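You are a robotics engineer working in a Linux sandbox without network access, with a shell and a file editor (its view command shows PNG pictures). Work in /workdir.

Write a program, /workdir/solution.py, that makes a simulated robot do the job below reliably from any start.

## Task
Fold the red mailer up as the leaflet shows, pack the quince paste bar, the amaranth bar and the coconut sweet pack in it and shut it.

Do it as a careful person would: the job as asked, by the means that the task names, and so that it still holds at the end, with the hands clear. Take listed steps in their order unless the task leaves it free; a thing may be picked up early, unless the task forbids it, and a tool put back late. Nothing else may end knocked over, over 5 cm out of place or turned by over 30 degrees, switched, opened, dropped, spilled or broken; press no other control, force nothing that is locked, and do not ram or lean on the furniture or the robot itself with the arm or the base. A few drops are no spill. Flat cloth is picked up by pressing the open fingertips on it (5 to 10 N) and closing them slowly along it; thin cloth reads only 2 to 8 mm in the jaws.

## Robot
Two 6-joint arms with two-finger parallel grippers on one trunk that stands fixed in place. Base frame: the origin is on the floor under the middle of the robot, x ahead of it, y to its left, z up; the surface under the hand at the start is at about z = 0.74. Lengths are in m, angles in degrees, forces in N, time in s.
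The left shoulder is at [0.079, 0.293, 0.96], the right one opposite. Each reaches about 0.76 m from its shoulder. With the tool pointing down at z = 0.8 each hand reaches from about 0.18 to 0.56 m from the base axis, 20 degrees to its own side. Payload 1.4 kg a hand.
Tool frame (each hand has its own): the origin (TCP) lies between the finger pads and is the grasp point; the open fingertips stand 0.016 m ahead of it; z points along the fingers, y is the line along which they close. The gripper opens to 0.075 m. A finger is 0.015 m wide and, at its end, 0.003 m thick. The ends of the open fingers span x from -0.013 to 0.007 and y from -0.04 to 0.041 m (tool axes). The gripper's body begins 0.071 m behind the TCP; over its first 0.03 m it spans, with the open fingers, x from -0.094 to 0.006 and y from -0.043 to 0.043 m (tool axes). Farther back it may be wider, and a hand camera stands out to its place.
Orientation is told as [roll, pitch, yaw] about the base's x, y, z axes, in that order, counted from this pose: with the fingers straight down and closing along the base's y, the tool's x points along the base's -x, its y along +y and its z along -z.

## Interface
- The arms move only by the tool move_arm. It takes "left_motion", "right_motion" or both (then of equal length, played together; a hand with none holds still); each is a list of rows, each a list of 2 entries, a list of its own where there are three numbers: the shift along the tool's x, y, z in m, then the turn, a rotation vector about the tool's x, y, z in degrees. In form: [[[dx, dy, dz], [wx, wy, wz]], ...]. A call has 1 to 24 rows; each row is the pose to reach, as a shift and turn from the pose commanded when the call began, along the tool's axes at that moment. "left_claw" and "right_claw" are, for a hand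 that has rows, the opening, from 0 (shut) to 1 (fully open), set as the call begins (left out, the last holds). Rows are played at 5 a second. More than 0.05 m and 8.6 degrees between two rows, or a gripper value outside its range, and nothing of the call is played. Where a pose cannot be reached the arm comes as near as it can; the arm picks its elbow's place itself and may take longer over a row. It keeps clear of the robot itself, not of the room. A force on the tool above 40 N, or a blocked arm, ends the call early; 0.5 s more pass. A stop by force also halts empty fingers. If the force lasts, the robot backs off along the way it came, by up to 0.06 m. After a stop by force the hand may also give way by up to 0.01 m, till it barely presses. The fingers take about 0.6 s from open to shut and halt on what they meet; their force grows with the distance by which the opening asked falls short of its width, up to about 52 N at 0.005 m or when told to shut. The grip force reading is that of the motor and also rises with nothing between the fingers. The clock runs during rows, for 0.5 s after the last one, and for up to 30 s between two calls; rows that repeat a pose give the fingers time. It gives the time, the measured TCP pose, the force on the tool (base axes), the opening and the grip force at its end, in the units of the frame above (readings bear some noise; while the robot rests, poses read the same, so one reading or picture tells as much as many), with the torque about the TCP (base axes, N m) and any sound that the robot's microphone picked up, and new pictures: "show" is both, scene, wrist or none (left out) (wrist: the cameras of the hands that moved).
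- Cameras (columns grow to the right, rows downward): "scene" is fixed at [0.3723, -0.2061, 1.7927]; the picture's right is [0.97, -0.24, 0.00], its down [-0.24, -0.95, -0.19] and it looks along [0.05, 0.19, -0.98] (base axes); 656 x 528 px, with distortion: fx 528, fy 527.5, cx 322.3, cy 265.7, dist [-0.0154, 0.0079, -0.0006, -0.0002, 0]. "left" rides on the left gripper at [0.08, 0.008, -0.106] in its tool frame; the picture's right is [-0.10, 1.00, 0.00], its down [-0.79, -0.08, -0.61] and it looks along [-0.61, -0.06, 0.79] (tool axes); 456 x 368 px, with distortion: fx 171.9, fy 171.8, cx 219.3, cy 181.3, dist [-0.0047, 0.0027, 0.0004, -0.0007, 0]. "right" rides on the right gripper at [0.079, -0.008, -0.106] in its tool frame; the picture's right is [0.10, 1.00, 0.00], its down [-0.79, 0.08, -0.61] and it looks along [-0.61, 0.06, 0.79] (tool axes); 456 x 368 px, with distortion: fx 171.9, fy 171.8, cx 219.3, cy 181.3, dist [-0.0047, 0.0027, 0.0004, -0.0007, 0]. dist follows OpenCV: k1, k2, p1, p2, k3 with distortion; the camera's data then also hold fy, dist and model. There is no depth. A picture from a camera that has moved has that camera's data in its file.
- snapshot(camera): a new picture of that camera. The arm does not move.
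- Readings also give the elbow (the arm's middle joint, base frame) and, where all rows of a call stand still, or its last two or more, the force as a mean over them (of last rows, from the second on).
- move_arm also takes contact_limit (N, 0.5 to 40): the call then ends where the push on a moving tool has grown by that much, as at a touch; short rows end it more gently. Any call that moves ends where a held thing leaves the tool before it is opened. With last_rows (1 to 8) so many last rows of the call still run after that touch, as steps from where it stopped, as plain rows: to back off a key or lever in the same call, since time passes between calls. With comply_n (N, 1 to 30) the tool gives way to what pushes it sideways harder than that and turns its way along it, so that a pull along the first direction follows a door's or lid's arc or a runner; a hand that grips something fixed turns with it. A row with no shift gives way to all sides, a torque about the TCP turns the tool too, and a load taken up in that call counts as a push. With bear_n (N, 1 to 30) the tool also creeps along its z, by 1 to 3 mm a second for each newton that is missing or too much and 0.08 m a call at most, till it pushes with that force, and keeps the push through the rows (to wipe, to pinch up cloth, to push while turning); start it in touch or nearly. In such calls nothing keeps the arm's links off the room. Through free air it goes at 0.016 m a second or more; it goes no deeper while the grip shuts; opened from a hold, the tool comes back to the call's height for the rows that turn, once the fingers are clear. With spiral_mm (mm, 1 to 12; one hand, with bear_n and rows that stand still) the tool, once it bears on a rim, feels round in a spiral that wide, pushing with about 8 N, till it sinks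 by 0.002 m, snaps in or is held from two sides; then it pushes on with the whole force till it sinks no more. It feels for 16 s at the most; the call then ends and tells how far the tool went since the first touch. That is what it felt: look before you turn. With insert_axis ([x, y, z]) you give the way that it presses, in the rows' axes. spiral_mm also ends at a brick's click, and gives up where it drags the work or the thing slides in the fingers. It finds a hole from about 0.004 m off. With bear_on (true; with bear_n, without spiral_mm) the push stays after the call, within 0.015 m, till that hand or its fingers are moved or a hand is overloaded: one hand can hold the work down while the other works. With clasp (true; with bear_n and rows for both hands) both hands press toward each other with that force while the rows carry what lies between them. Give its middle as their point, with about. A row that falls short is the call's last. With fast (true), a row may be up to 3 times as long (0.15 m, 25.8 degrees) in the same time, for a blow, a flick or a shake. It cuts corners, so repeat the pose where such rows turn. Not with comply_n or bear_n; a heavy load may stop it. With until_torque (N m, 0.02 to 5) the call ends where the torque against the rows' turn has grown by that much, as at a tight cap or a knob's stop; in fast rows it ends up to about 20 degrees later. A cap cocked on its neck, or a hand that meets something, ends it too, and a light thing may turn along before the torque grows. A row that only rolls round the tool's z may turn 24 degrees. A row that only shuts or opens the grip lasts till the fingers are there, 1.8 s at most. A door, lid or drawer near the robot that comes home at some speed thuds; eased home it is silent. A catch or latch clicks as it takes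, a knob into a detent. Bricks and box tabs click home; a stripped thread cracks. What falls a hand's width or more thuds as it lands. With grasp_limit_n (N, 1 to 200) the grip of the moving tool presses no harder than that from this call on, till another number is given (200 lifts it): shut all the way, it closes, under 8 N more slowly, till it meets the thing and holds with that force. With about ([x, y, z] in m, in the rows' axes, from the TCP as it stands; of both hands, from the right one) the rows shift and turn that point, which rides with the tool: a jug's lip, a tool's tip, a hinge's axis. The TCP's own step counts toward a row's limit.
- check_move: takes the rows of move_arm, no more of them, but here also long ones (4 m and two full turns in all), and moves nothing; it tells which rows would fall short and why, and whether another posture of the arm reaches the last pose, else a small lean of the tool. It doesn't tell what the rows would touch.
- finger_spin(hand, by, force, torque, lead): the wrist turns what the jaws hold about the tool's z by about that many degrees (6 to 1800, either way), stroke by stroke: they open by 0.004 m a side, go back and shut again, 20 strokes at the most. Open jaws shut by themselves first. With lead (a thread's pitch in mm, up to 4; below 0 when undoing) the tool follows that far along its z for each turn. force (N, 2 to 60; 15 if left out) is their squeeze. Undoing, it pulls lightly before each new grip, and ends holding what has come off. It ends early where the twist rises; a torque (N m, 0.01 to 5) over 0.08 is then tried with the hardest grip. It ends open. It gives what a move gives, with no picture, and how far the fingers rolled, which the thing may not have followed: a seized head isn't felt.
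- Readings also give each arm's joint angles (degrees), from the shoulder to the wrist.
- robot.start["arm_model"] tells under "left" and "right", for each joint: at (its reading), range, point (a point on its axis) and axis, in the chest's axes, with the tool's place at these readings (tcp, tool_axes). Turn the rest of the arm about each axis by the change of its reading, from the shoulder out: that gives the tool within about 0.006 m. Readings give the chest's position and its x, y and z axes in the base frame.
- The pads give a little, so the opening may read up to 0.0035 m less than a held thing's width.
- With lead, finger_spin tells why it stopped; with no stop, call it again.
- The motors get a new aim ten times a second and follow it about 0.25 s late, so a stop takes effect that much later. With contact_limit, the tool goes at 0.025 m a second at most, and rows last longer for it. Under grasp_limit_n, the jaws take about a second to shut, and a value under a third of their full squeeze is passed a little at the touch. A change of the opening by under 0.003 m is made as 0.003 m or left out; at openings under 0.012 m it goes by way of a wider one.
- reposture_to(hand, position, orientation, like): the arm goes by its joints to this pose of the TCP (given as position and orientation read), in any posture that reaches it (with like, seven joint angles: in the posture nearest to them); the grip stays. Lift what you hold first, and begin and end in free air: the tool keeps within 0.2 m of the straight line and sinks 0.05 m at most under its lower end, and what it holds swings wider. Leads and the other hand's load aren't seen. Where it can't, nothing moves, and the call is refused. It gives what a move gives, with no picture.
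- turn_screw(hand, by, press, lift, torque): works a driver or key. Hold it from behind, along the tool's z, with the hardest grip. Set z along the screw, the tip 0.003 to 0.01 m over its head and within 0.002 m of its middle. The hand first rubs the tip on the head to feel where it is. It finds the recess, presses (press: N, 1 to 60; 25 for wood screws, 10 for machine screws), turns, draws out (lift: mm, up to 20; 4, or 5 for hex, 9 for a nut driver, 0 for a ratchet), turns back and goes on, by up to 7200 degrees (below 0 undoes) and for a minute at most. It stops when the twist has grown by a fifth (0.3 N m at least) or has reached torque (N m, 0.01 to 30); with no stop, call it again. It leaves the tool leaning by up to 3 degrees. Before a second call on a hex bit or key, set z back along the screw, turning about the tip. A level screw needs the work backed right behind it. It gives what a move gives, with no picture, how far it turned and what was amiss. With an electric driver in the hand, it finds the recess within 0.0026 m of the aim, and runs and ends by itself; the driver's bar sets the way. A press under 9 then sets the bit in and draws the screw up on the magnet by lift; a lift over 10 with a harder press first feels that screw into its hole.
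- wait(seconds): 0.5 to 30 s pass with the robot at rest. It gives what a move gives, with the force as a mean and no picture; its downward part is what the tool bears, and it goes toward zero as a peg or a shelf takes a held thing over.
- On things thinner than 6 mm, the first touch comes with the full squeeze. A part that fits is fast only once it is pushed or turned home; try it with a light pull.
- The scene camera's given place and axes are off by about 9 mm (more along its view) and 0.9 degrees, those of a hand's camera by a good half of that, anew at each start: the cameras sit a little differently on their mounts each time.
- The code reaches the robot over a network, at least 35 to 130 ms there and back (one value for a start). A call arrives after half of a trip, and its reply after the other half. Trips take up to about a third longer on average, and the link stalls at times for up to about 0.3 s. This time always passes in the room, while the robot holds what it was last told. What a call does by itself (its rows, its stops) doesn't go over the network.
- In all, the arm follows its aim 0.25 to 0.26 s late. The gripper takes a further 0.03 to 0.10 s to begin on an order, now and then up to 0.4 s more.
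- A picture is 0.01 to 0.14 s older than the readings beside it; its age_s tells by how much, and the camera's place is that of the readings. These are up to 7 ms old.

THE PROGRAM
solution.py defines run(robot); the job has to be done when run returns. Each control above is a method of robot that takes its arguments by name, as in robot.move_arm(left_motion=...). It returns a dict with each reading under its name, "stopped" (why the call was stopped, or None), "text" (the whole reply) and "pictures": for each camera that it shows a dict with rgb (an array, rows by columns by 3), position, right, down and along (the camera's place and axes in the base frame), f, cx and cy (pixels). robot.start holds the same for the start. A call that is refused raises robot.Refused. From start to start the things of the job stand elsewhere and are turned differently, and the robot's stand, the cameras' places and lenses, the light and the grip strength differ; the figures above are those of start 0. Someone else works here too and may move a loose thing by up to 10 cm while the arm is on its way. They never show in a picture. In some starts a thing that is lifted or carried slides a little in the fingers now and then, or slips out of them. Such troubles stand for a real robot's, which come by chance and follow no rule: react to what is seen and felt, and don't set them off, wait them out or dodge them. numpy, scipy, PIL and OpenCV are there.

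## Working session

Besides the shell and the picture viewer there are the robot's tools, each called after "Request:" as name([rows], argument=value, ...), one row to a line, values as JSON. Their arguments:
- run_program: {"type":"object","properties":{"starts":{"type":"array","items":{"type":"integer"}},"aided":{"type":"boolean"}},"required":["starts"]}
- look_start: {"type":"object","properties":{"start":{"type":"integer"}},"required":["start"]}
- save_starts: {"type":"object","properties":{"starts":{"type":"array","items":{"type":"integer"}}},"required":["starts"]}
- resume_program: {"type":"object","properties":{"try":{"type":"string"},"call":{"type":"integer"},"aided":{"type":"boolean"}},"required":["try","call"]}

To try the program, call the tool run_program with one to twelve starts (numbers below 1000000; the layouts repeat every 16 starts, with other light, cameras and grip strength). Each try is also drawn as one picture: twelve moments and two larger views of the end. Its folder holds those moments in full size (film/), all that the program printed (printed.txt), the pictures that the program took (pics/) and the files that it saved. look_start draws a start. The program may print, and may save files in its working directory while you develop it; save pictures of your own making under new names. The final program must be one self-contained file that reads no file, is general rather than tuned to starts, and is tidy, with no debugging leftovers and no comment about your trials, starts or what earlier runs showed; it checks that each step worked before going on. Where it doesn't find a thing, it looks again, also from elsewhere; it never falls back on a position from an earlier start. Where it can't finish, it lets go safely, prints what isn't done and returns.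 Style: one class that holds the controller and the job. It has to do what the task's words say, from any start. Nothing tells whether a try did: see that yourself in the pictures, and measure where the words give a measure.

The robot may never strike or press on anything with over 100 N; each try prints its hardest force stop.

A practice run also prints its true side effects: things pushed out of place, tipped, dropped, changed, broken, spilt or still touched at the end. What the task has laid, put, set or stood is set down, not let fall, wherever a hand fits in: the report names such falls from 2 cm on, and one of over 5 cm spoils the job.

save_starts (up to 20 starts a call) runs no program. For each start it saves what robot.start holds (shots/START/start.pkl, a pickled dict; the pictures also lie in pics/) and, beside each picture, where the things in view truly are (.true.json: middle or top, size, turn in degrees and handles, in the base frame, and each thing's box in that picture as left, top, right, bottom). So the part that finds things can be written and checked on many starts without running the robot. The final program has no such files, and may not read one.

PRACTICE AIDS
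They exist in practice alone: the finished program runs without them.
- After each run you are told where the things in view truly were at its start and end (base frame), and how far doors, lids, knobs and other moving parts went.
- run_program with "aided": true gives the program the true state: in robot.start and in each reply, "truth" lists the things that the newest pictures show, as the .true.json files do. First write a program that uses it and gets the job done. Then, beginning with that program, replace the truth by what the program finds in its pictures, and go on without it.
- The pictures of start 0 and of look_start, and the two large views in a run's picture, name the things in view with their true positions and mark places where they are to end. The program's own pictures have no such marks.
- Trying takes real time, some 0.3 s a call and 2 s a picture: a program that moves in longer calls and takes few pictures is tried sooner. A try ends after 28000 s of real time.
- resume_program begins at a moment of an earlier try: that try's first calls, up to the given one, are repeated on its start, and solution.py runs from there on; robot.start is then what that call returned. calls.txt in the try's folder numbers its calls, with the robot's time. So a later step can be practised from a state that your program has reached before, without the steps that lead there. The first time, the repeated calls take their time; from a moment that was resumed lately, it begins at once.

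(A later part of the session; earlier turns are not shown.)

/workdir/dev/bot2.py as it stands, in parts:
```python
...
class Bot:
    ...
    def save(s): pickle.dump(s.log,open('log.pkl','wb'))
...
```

```bash
cd /workdir && cat > dev/sheet111.py <<'E'
import glob, os
from PIL import Image, ImageDraw
ds = sorted(glob.glob('runs/111_start*'))
W,H=400,322
sheet = Image.new('RGB',(W*4,H*6))
for i,d in enumerate(ds):
    ps = sorted(glob.glob(d+'/pics/*_scene.png'), key=lambda p:int(os.path.basename(p).split('_')[0]))
    for j,p in enumerate((ps[-4],ps[-1])):
        im = Image.open(p).convert('RGB')
        w,h = im.size
        im = im.crop((int(w*0.2),int(h*0.18),int(w*0.8),int(h*0.78))).resize((W,H),Image.LANCZOS)
        ImageDraw.Draw(im).text((4,4),d.split('start')[1]+' '+os.path.basename(p),fill=(255,255,0))
        sheet.paste(im,(((i%2)*2+j)*W,(i//2)*H))
sheet.save('check111.png')
E
python dev/sheet111.py; head -c 1500 runs/111_start200003/calls.txt
```

```text
1 2.4 s move_arm
2 2.4 s snapshot
3 2.5 s snapshot
4 2.6 s snapshot
5 4.9 s move_arm
6 5.0 s snapshot
7 5.0 s snapshot
8 6.9 s move_arm
9 6.9 s snapshot
10 7.0 s snapshot
11 9.8 s move_arm
12 9.8 s snapshot
13 9.9 s snapshot
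14 11.7 s move_arm
15 11.8 s snapshot
16 11.9 s snapshot
17 17.4 s move_arm
18 17.5 s snapshot
19 17.6 s snapshot
20 17.7 s snapshot
21 21.1 s move_arm
22 21.1 s snapshot
23 22.1 s move_arm
24 24.2 s move_arm
25 28.3 s move_arm
26 30.3 s move_arm
27 31.6 s move_arm
28 33.0 s move_arm
29 33.8 s move_arm
30 34.7 s move_arm
31 36.1 s move_arm
32 36.1 s snapshot
33 36.2 s snapshot
34 36.3 s snapshot
35 39.0 s move_arm
36 39.1 s snapshot
37 39.2 s snapshot
38 39.3 s snapshot
39 41.7 s move_arm
40 42.7 s move_arm
41 45.9 s move_arm
42 48.6 s move_arm
43 49.8 s move_arm
44 51.9 s move_arm
45 52.0 s snapshot
46 52.1 s snapshot
47 52.1 s snapshot
48 54.5 s move_arm
49 55.4 s move_arm
50 58.6 s move_arm
51 62.5 s move_arm
52 63.7 s move_arm
53 66.0 s move_arm
54 66.1 s snapshot
55 66.2 s snapshot
56 66.3 s snapshot
57 68.6 s move_arm
58 69.5 s move_arm
59 72.7 s move_arm
60 74.8 s move_arm
61 76.0 s move_arm
62 78.3 s move_arm
63 78.4 s snapshot
64 78.5 s snapshot
65 78.6 s snapshot
66 80.0 s move_arm
67 80.1 s snapshot
68 80.2 s snapshot
69 80.3 s snapshot
70 82.6 s move_arm
71 82.6 s snapshot
72 82.7 s snapshot
73 84.7 s move_arm
74 84.8 s snapshot
75 84.8 s snapshot
76 87.6 s move_arm
77 87.7 s snapshot
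78 87.8 s snapshot
79 89.8 s move_arm
80 89.8 s snapshot
81
```

View /workdir/check111.png

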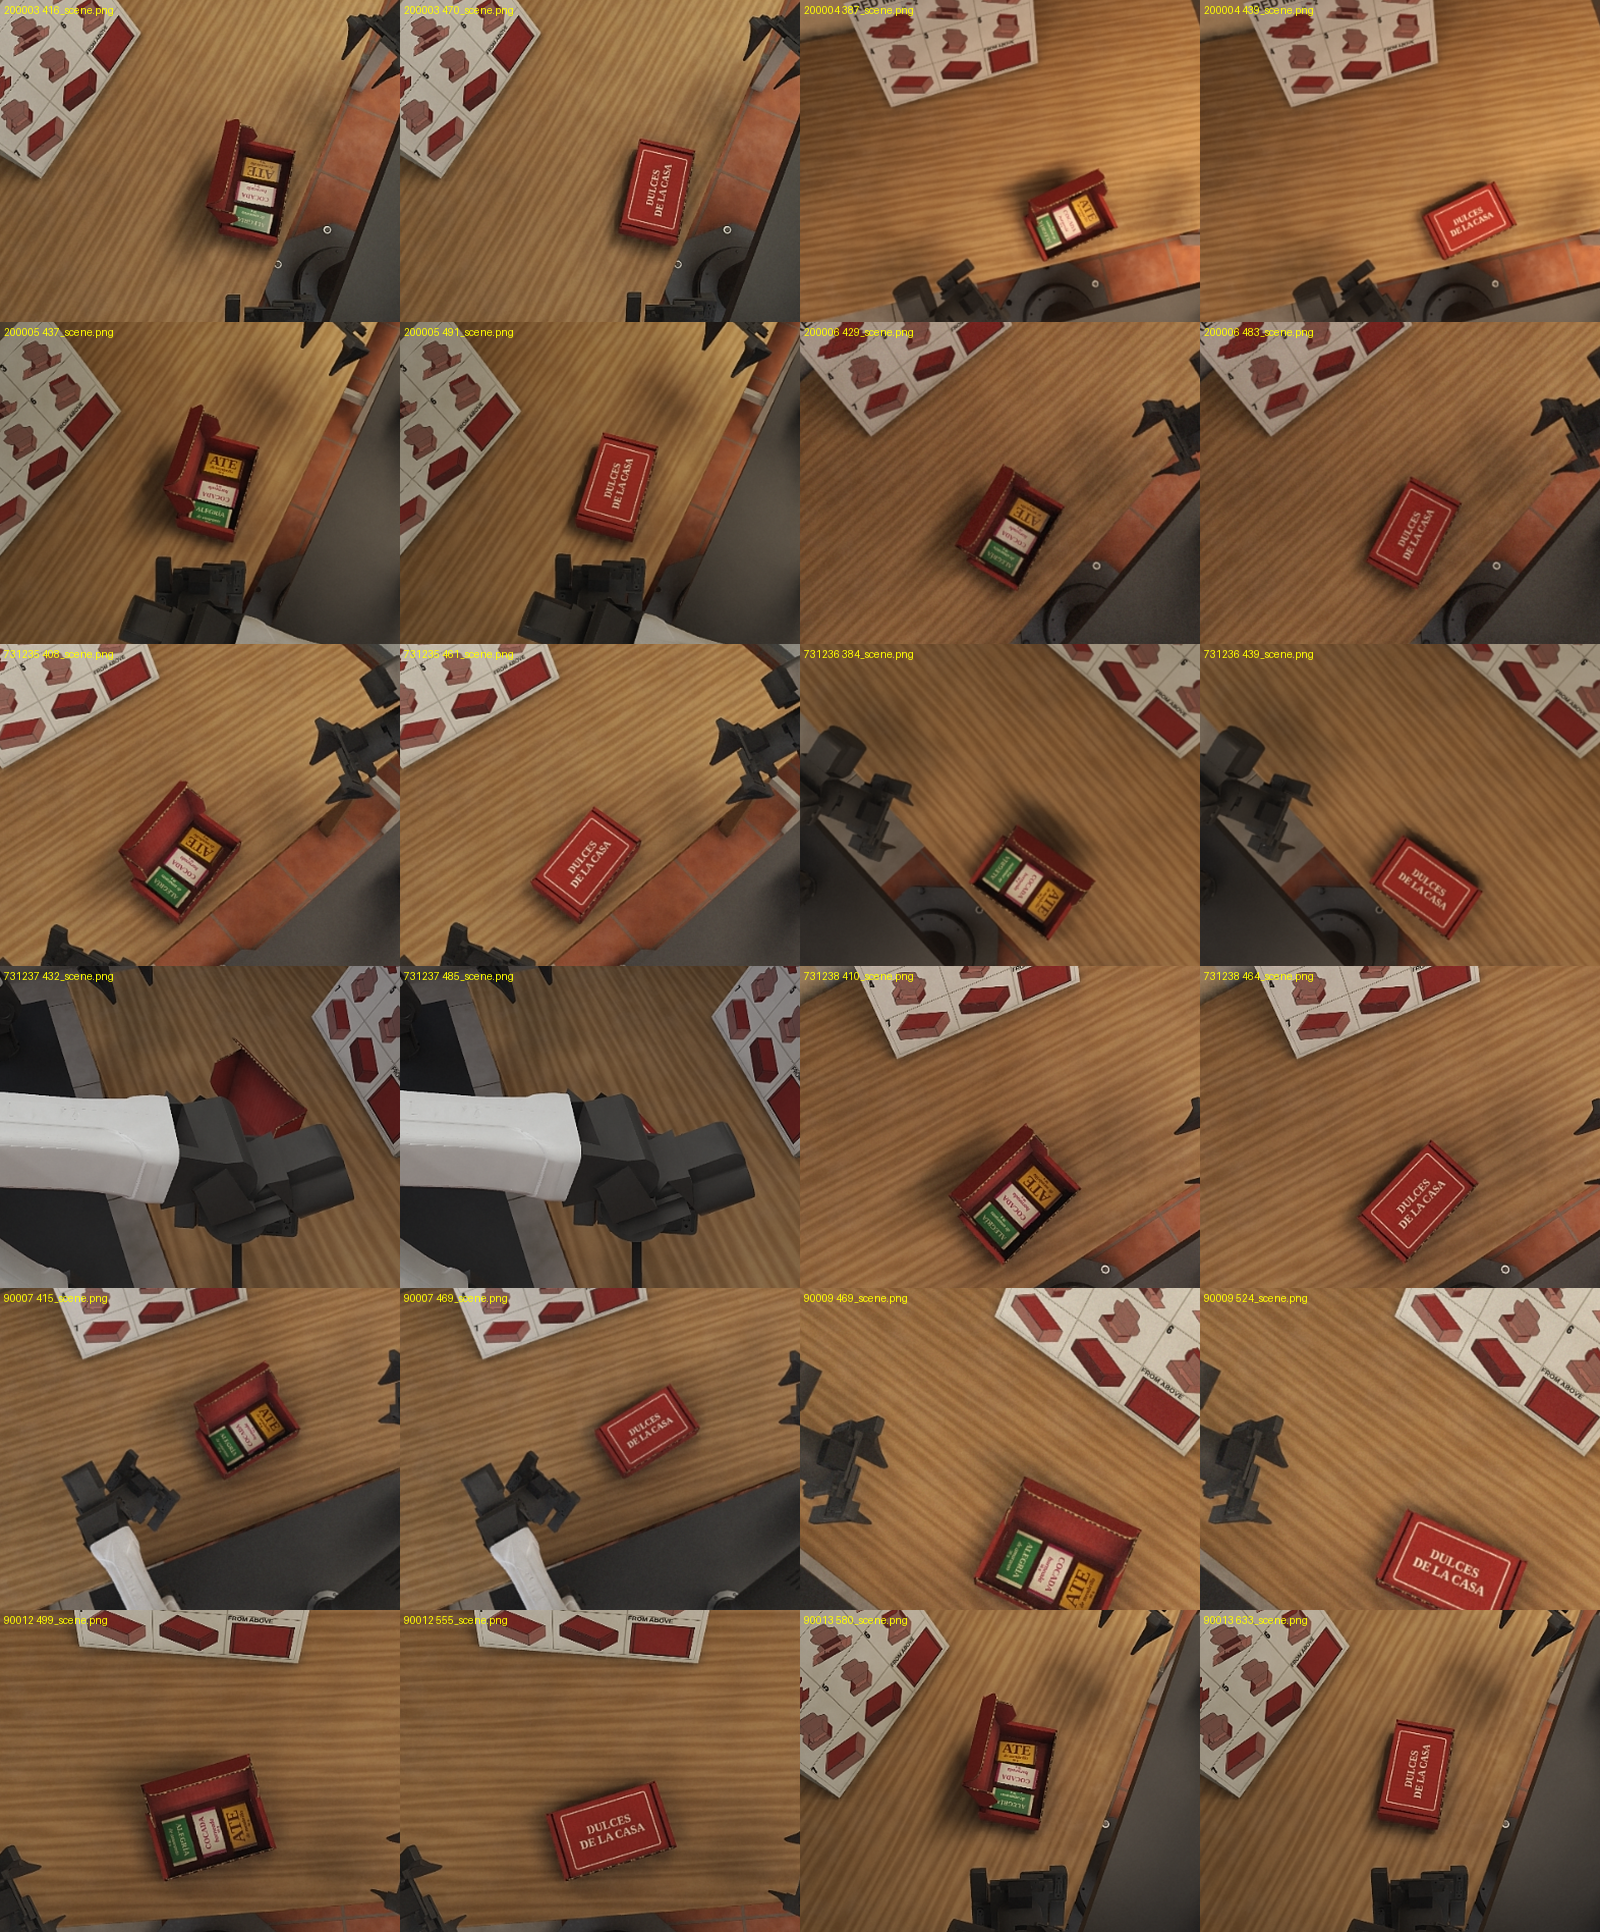

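```bash
cd /workdir && ls runs/111_start731237/pics | grep png | sort -n | tail -24; cat > dev/sheet111b.py <<'E'
import glob, os
from PIL import Image, ImageDraw
d='runs/111_start731237'
ps = sorted([p for p in glob.glob(d+'/pics/*.png') if 'scene' not in p], key=lambda p:int(os.path.basename(p).split('_')[0]))
ps=[p for p in ps if int(os.path.basename(p).split('_')[0])>=420]
ps=ps[-12:]
sheet = Image.new('RGB',(456*4,368*3))
for i,p in enumerate(ps):
    im=Image.open(p).convert('RGB'); ImageDraw.Draw(im).text((4,4),os.path.basename(p),fill=(255,255,0))
    sheet.paste(im,((i%4)*456,(i//4)*368))
sheet.save('check111b.png')
E
python dev/sheet111b.py
```

```text
432_scene.png
433_left.png
434_right.png
436_left.png
437_right.png
449_scene.png
450_left.png
451_right.png
453_left.png
454_right.png
467_left.png
468_right.png
470_scene.png
471_left.png
472_right.png
474_left.png
475_right.png
482_left.png
483_right.png
485_scene.png
486_left.png
487_right.png
489_left.png
490_right.png
```

View /workdir/check111b.png

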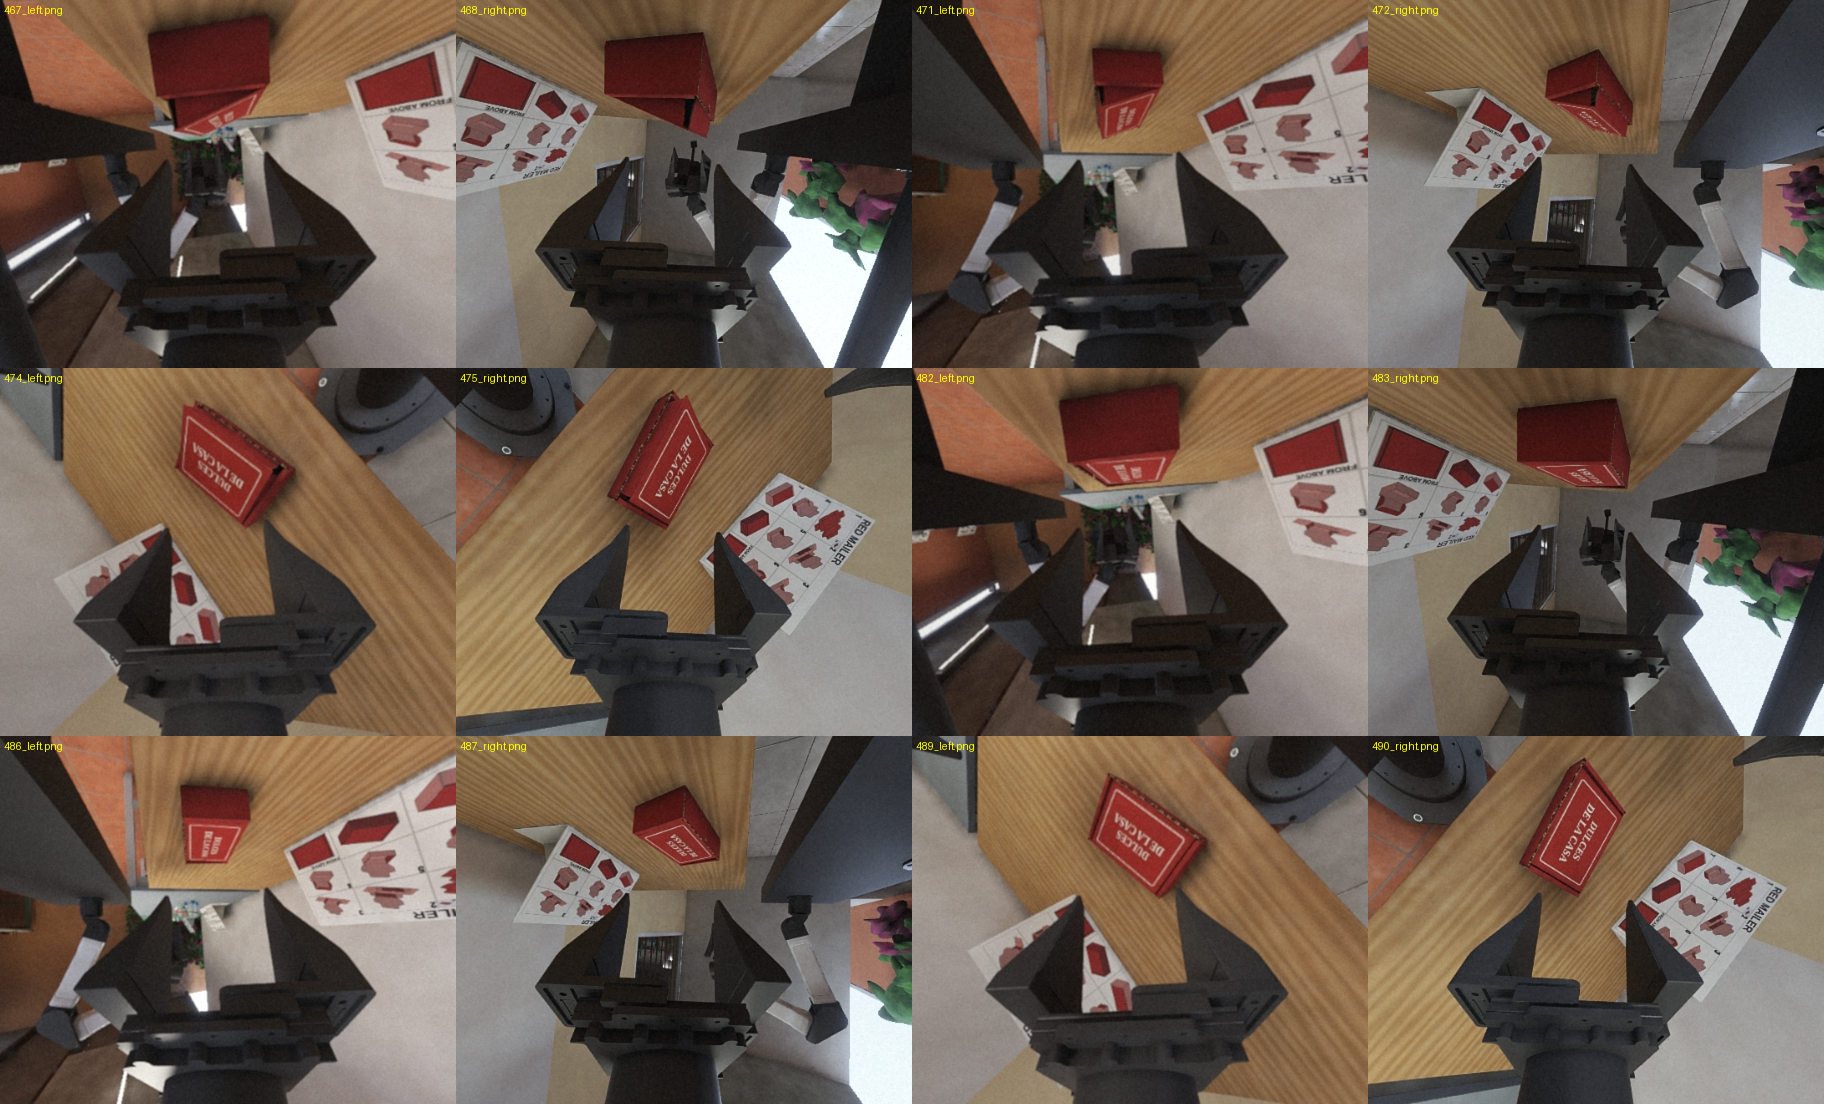

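```bash
cd /workdir && python - <<'E'
from PIL import Image
d='runs/111_start731237/pics/'
ps=['433_left.png','434_right.png','436_left.png','437_right.png']
sheet=Image.new('RGB',(684*2,552*2))
for i,p in enumerate(ps):
    sheet.paste(Image.open(d+p).convert('RGB').resize((684,552),Image.LANCZOS),((i%2)*684,(i//2)*552))
sheet.save('check111c.png')
E
cmp solution.py runs/111_start731237/solution.py && echo "same file as tried"
```

```text
same file as tried
```

View /workdir/check111c.png

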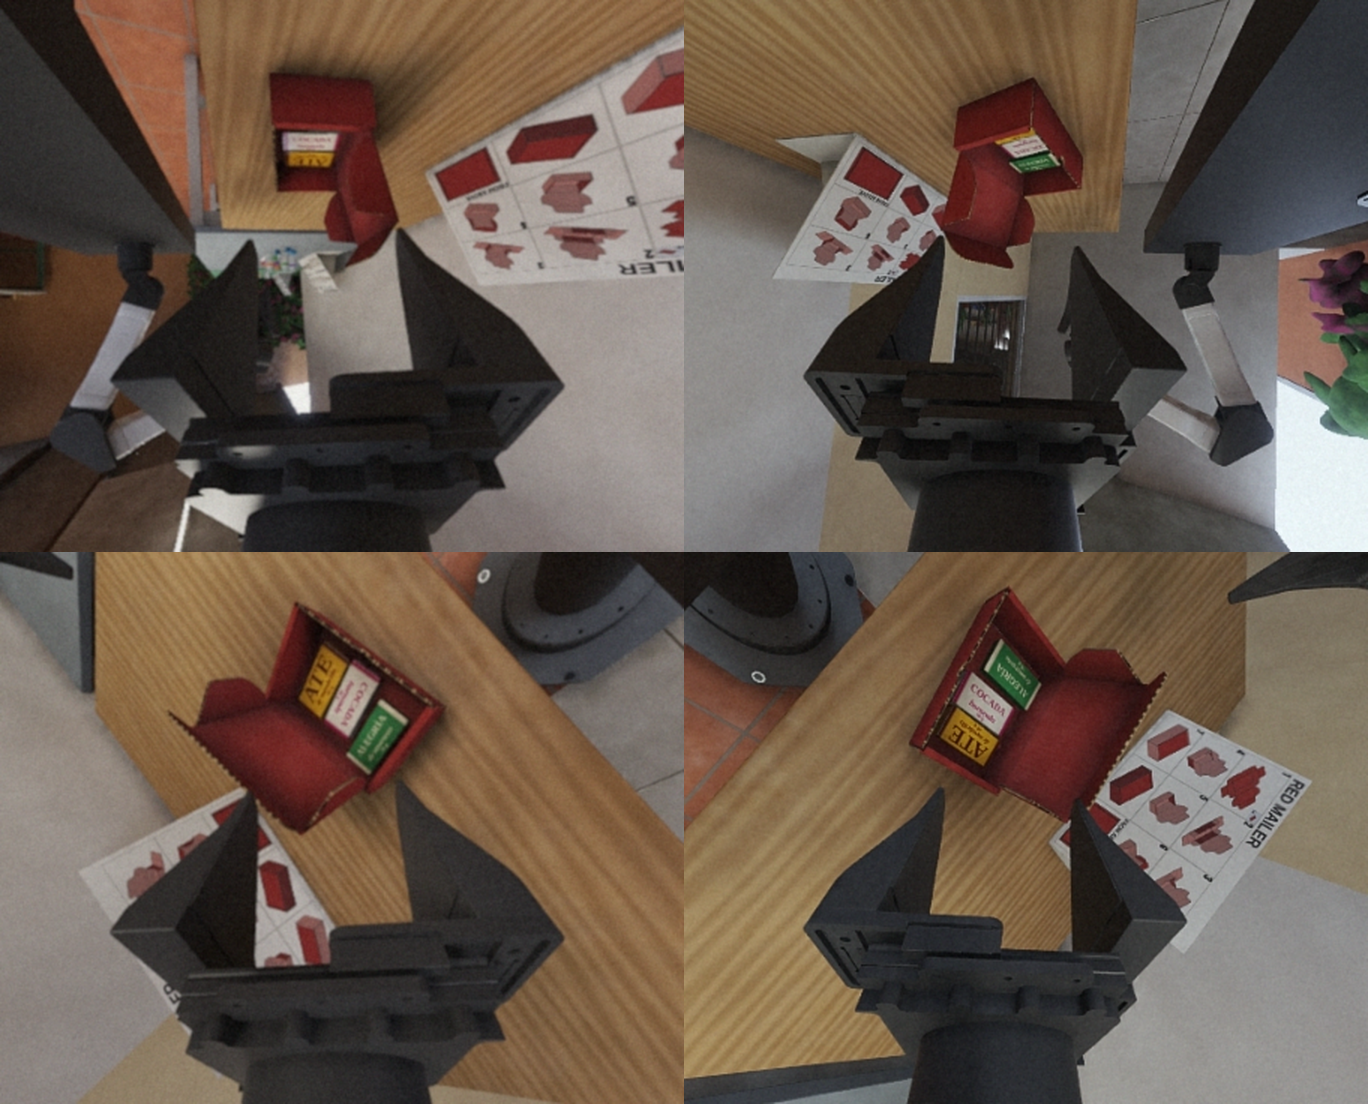

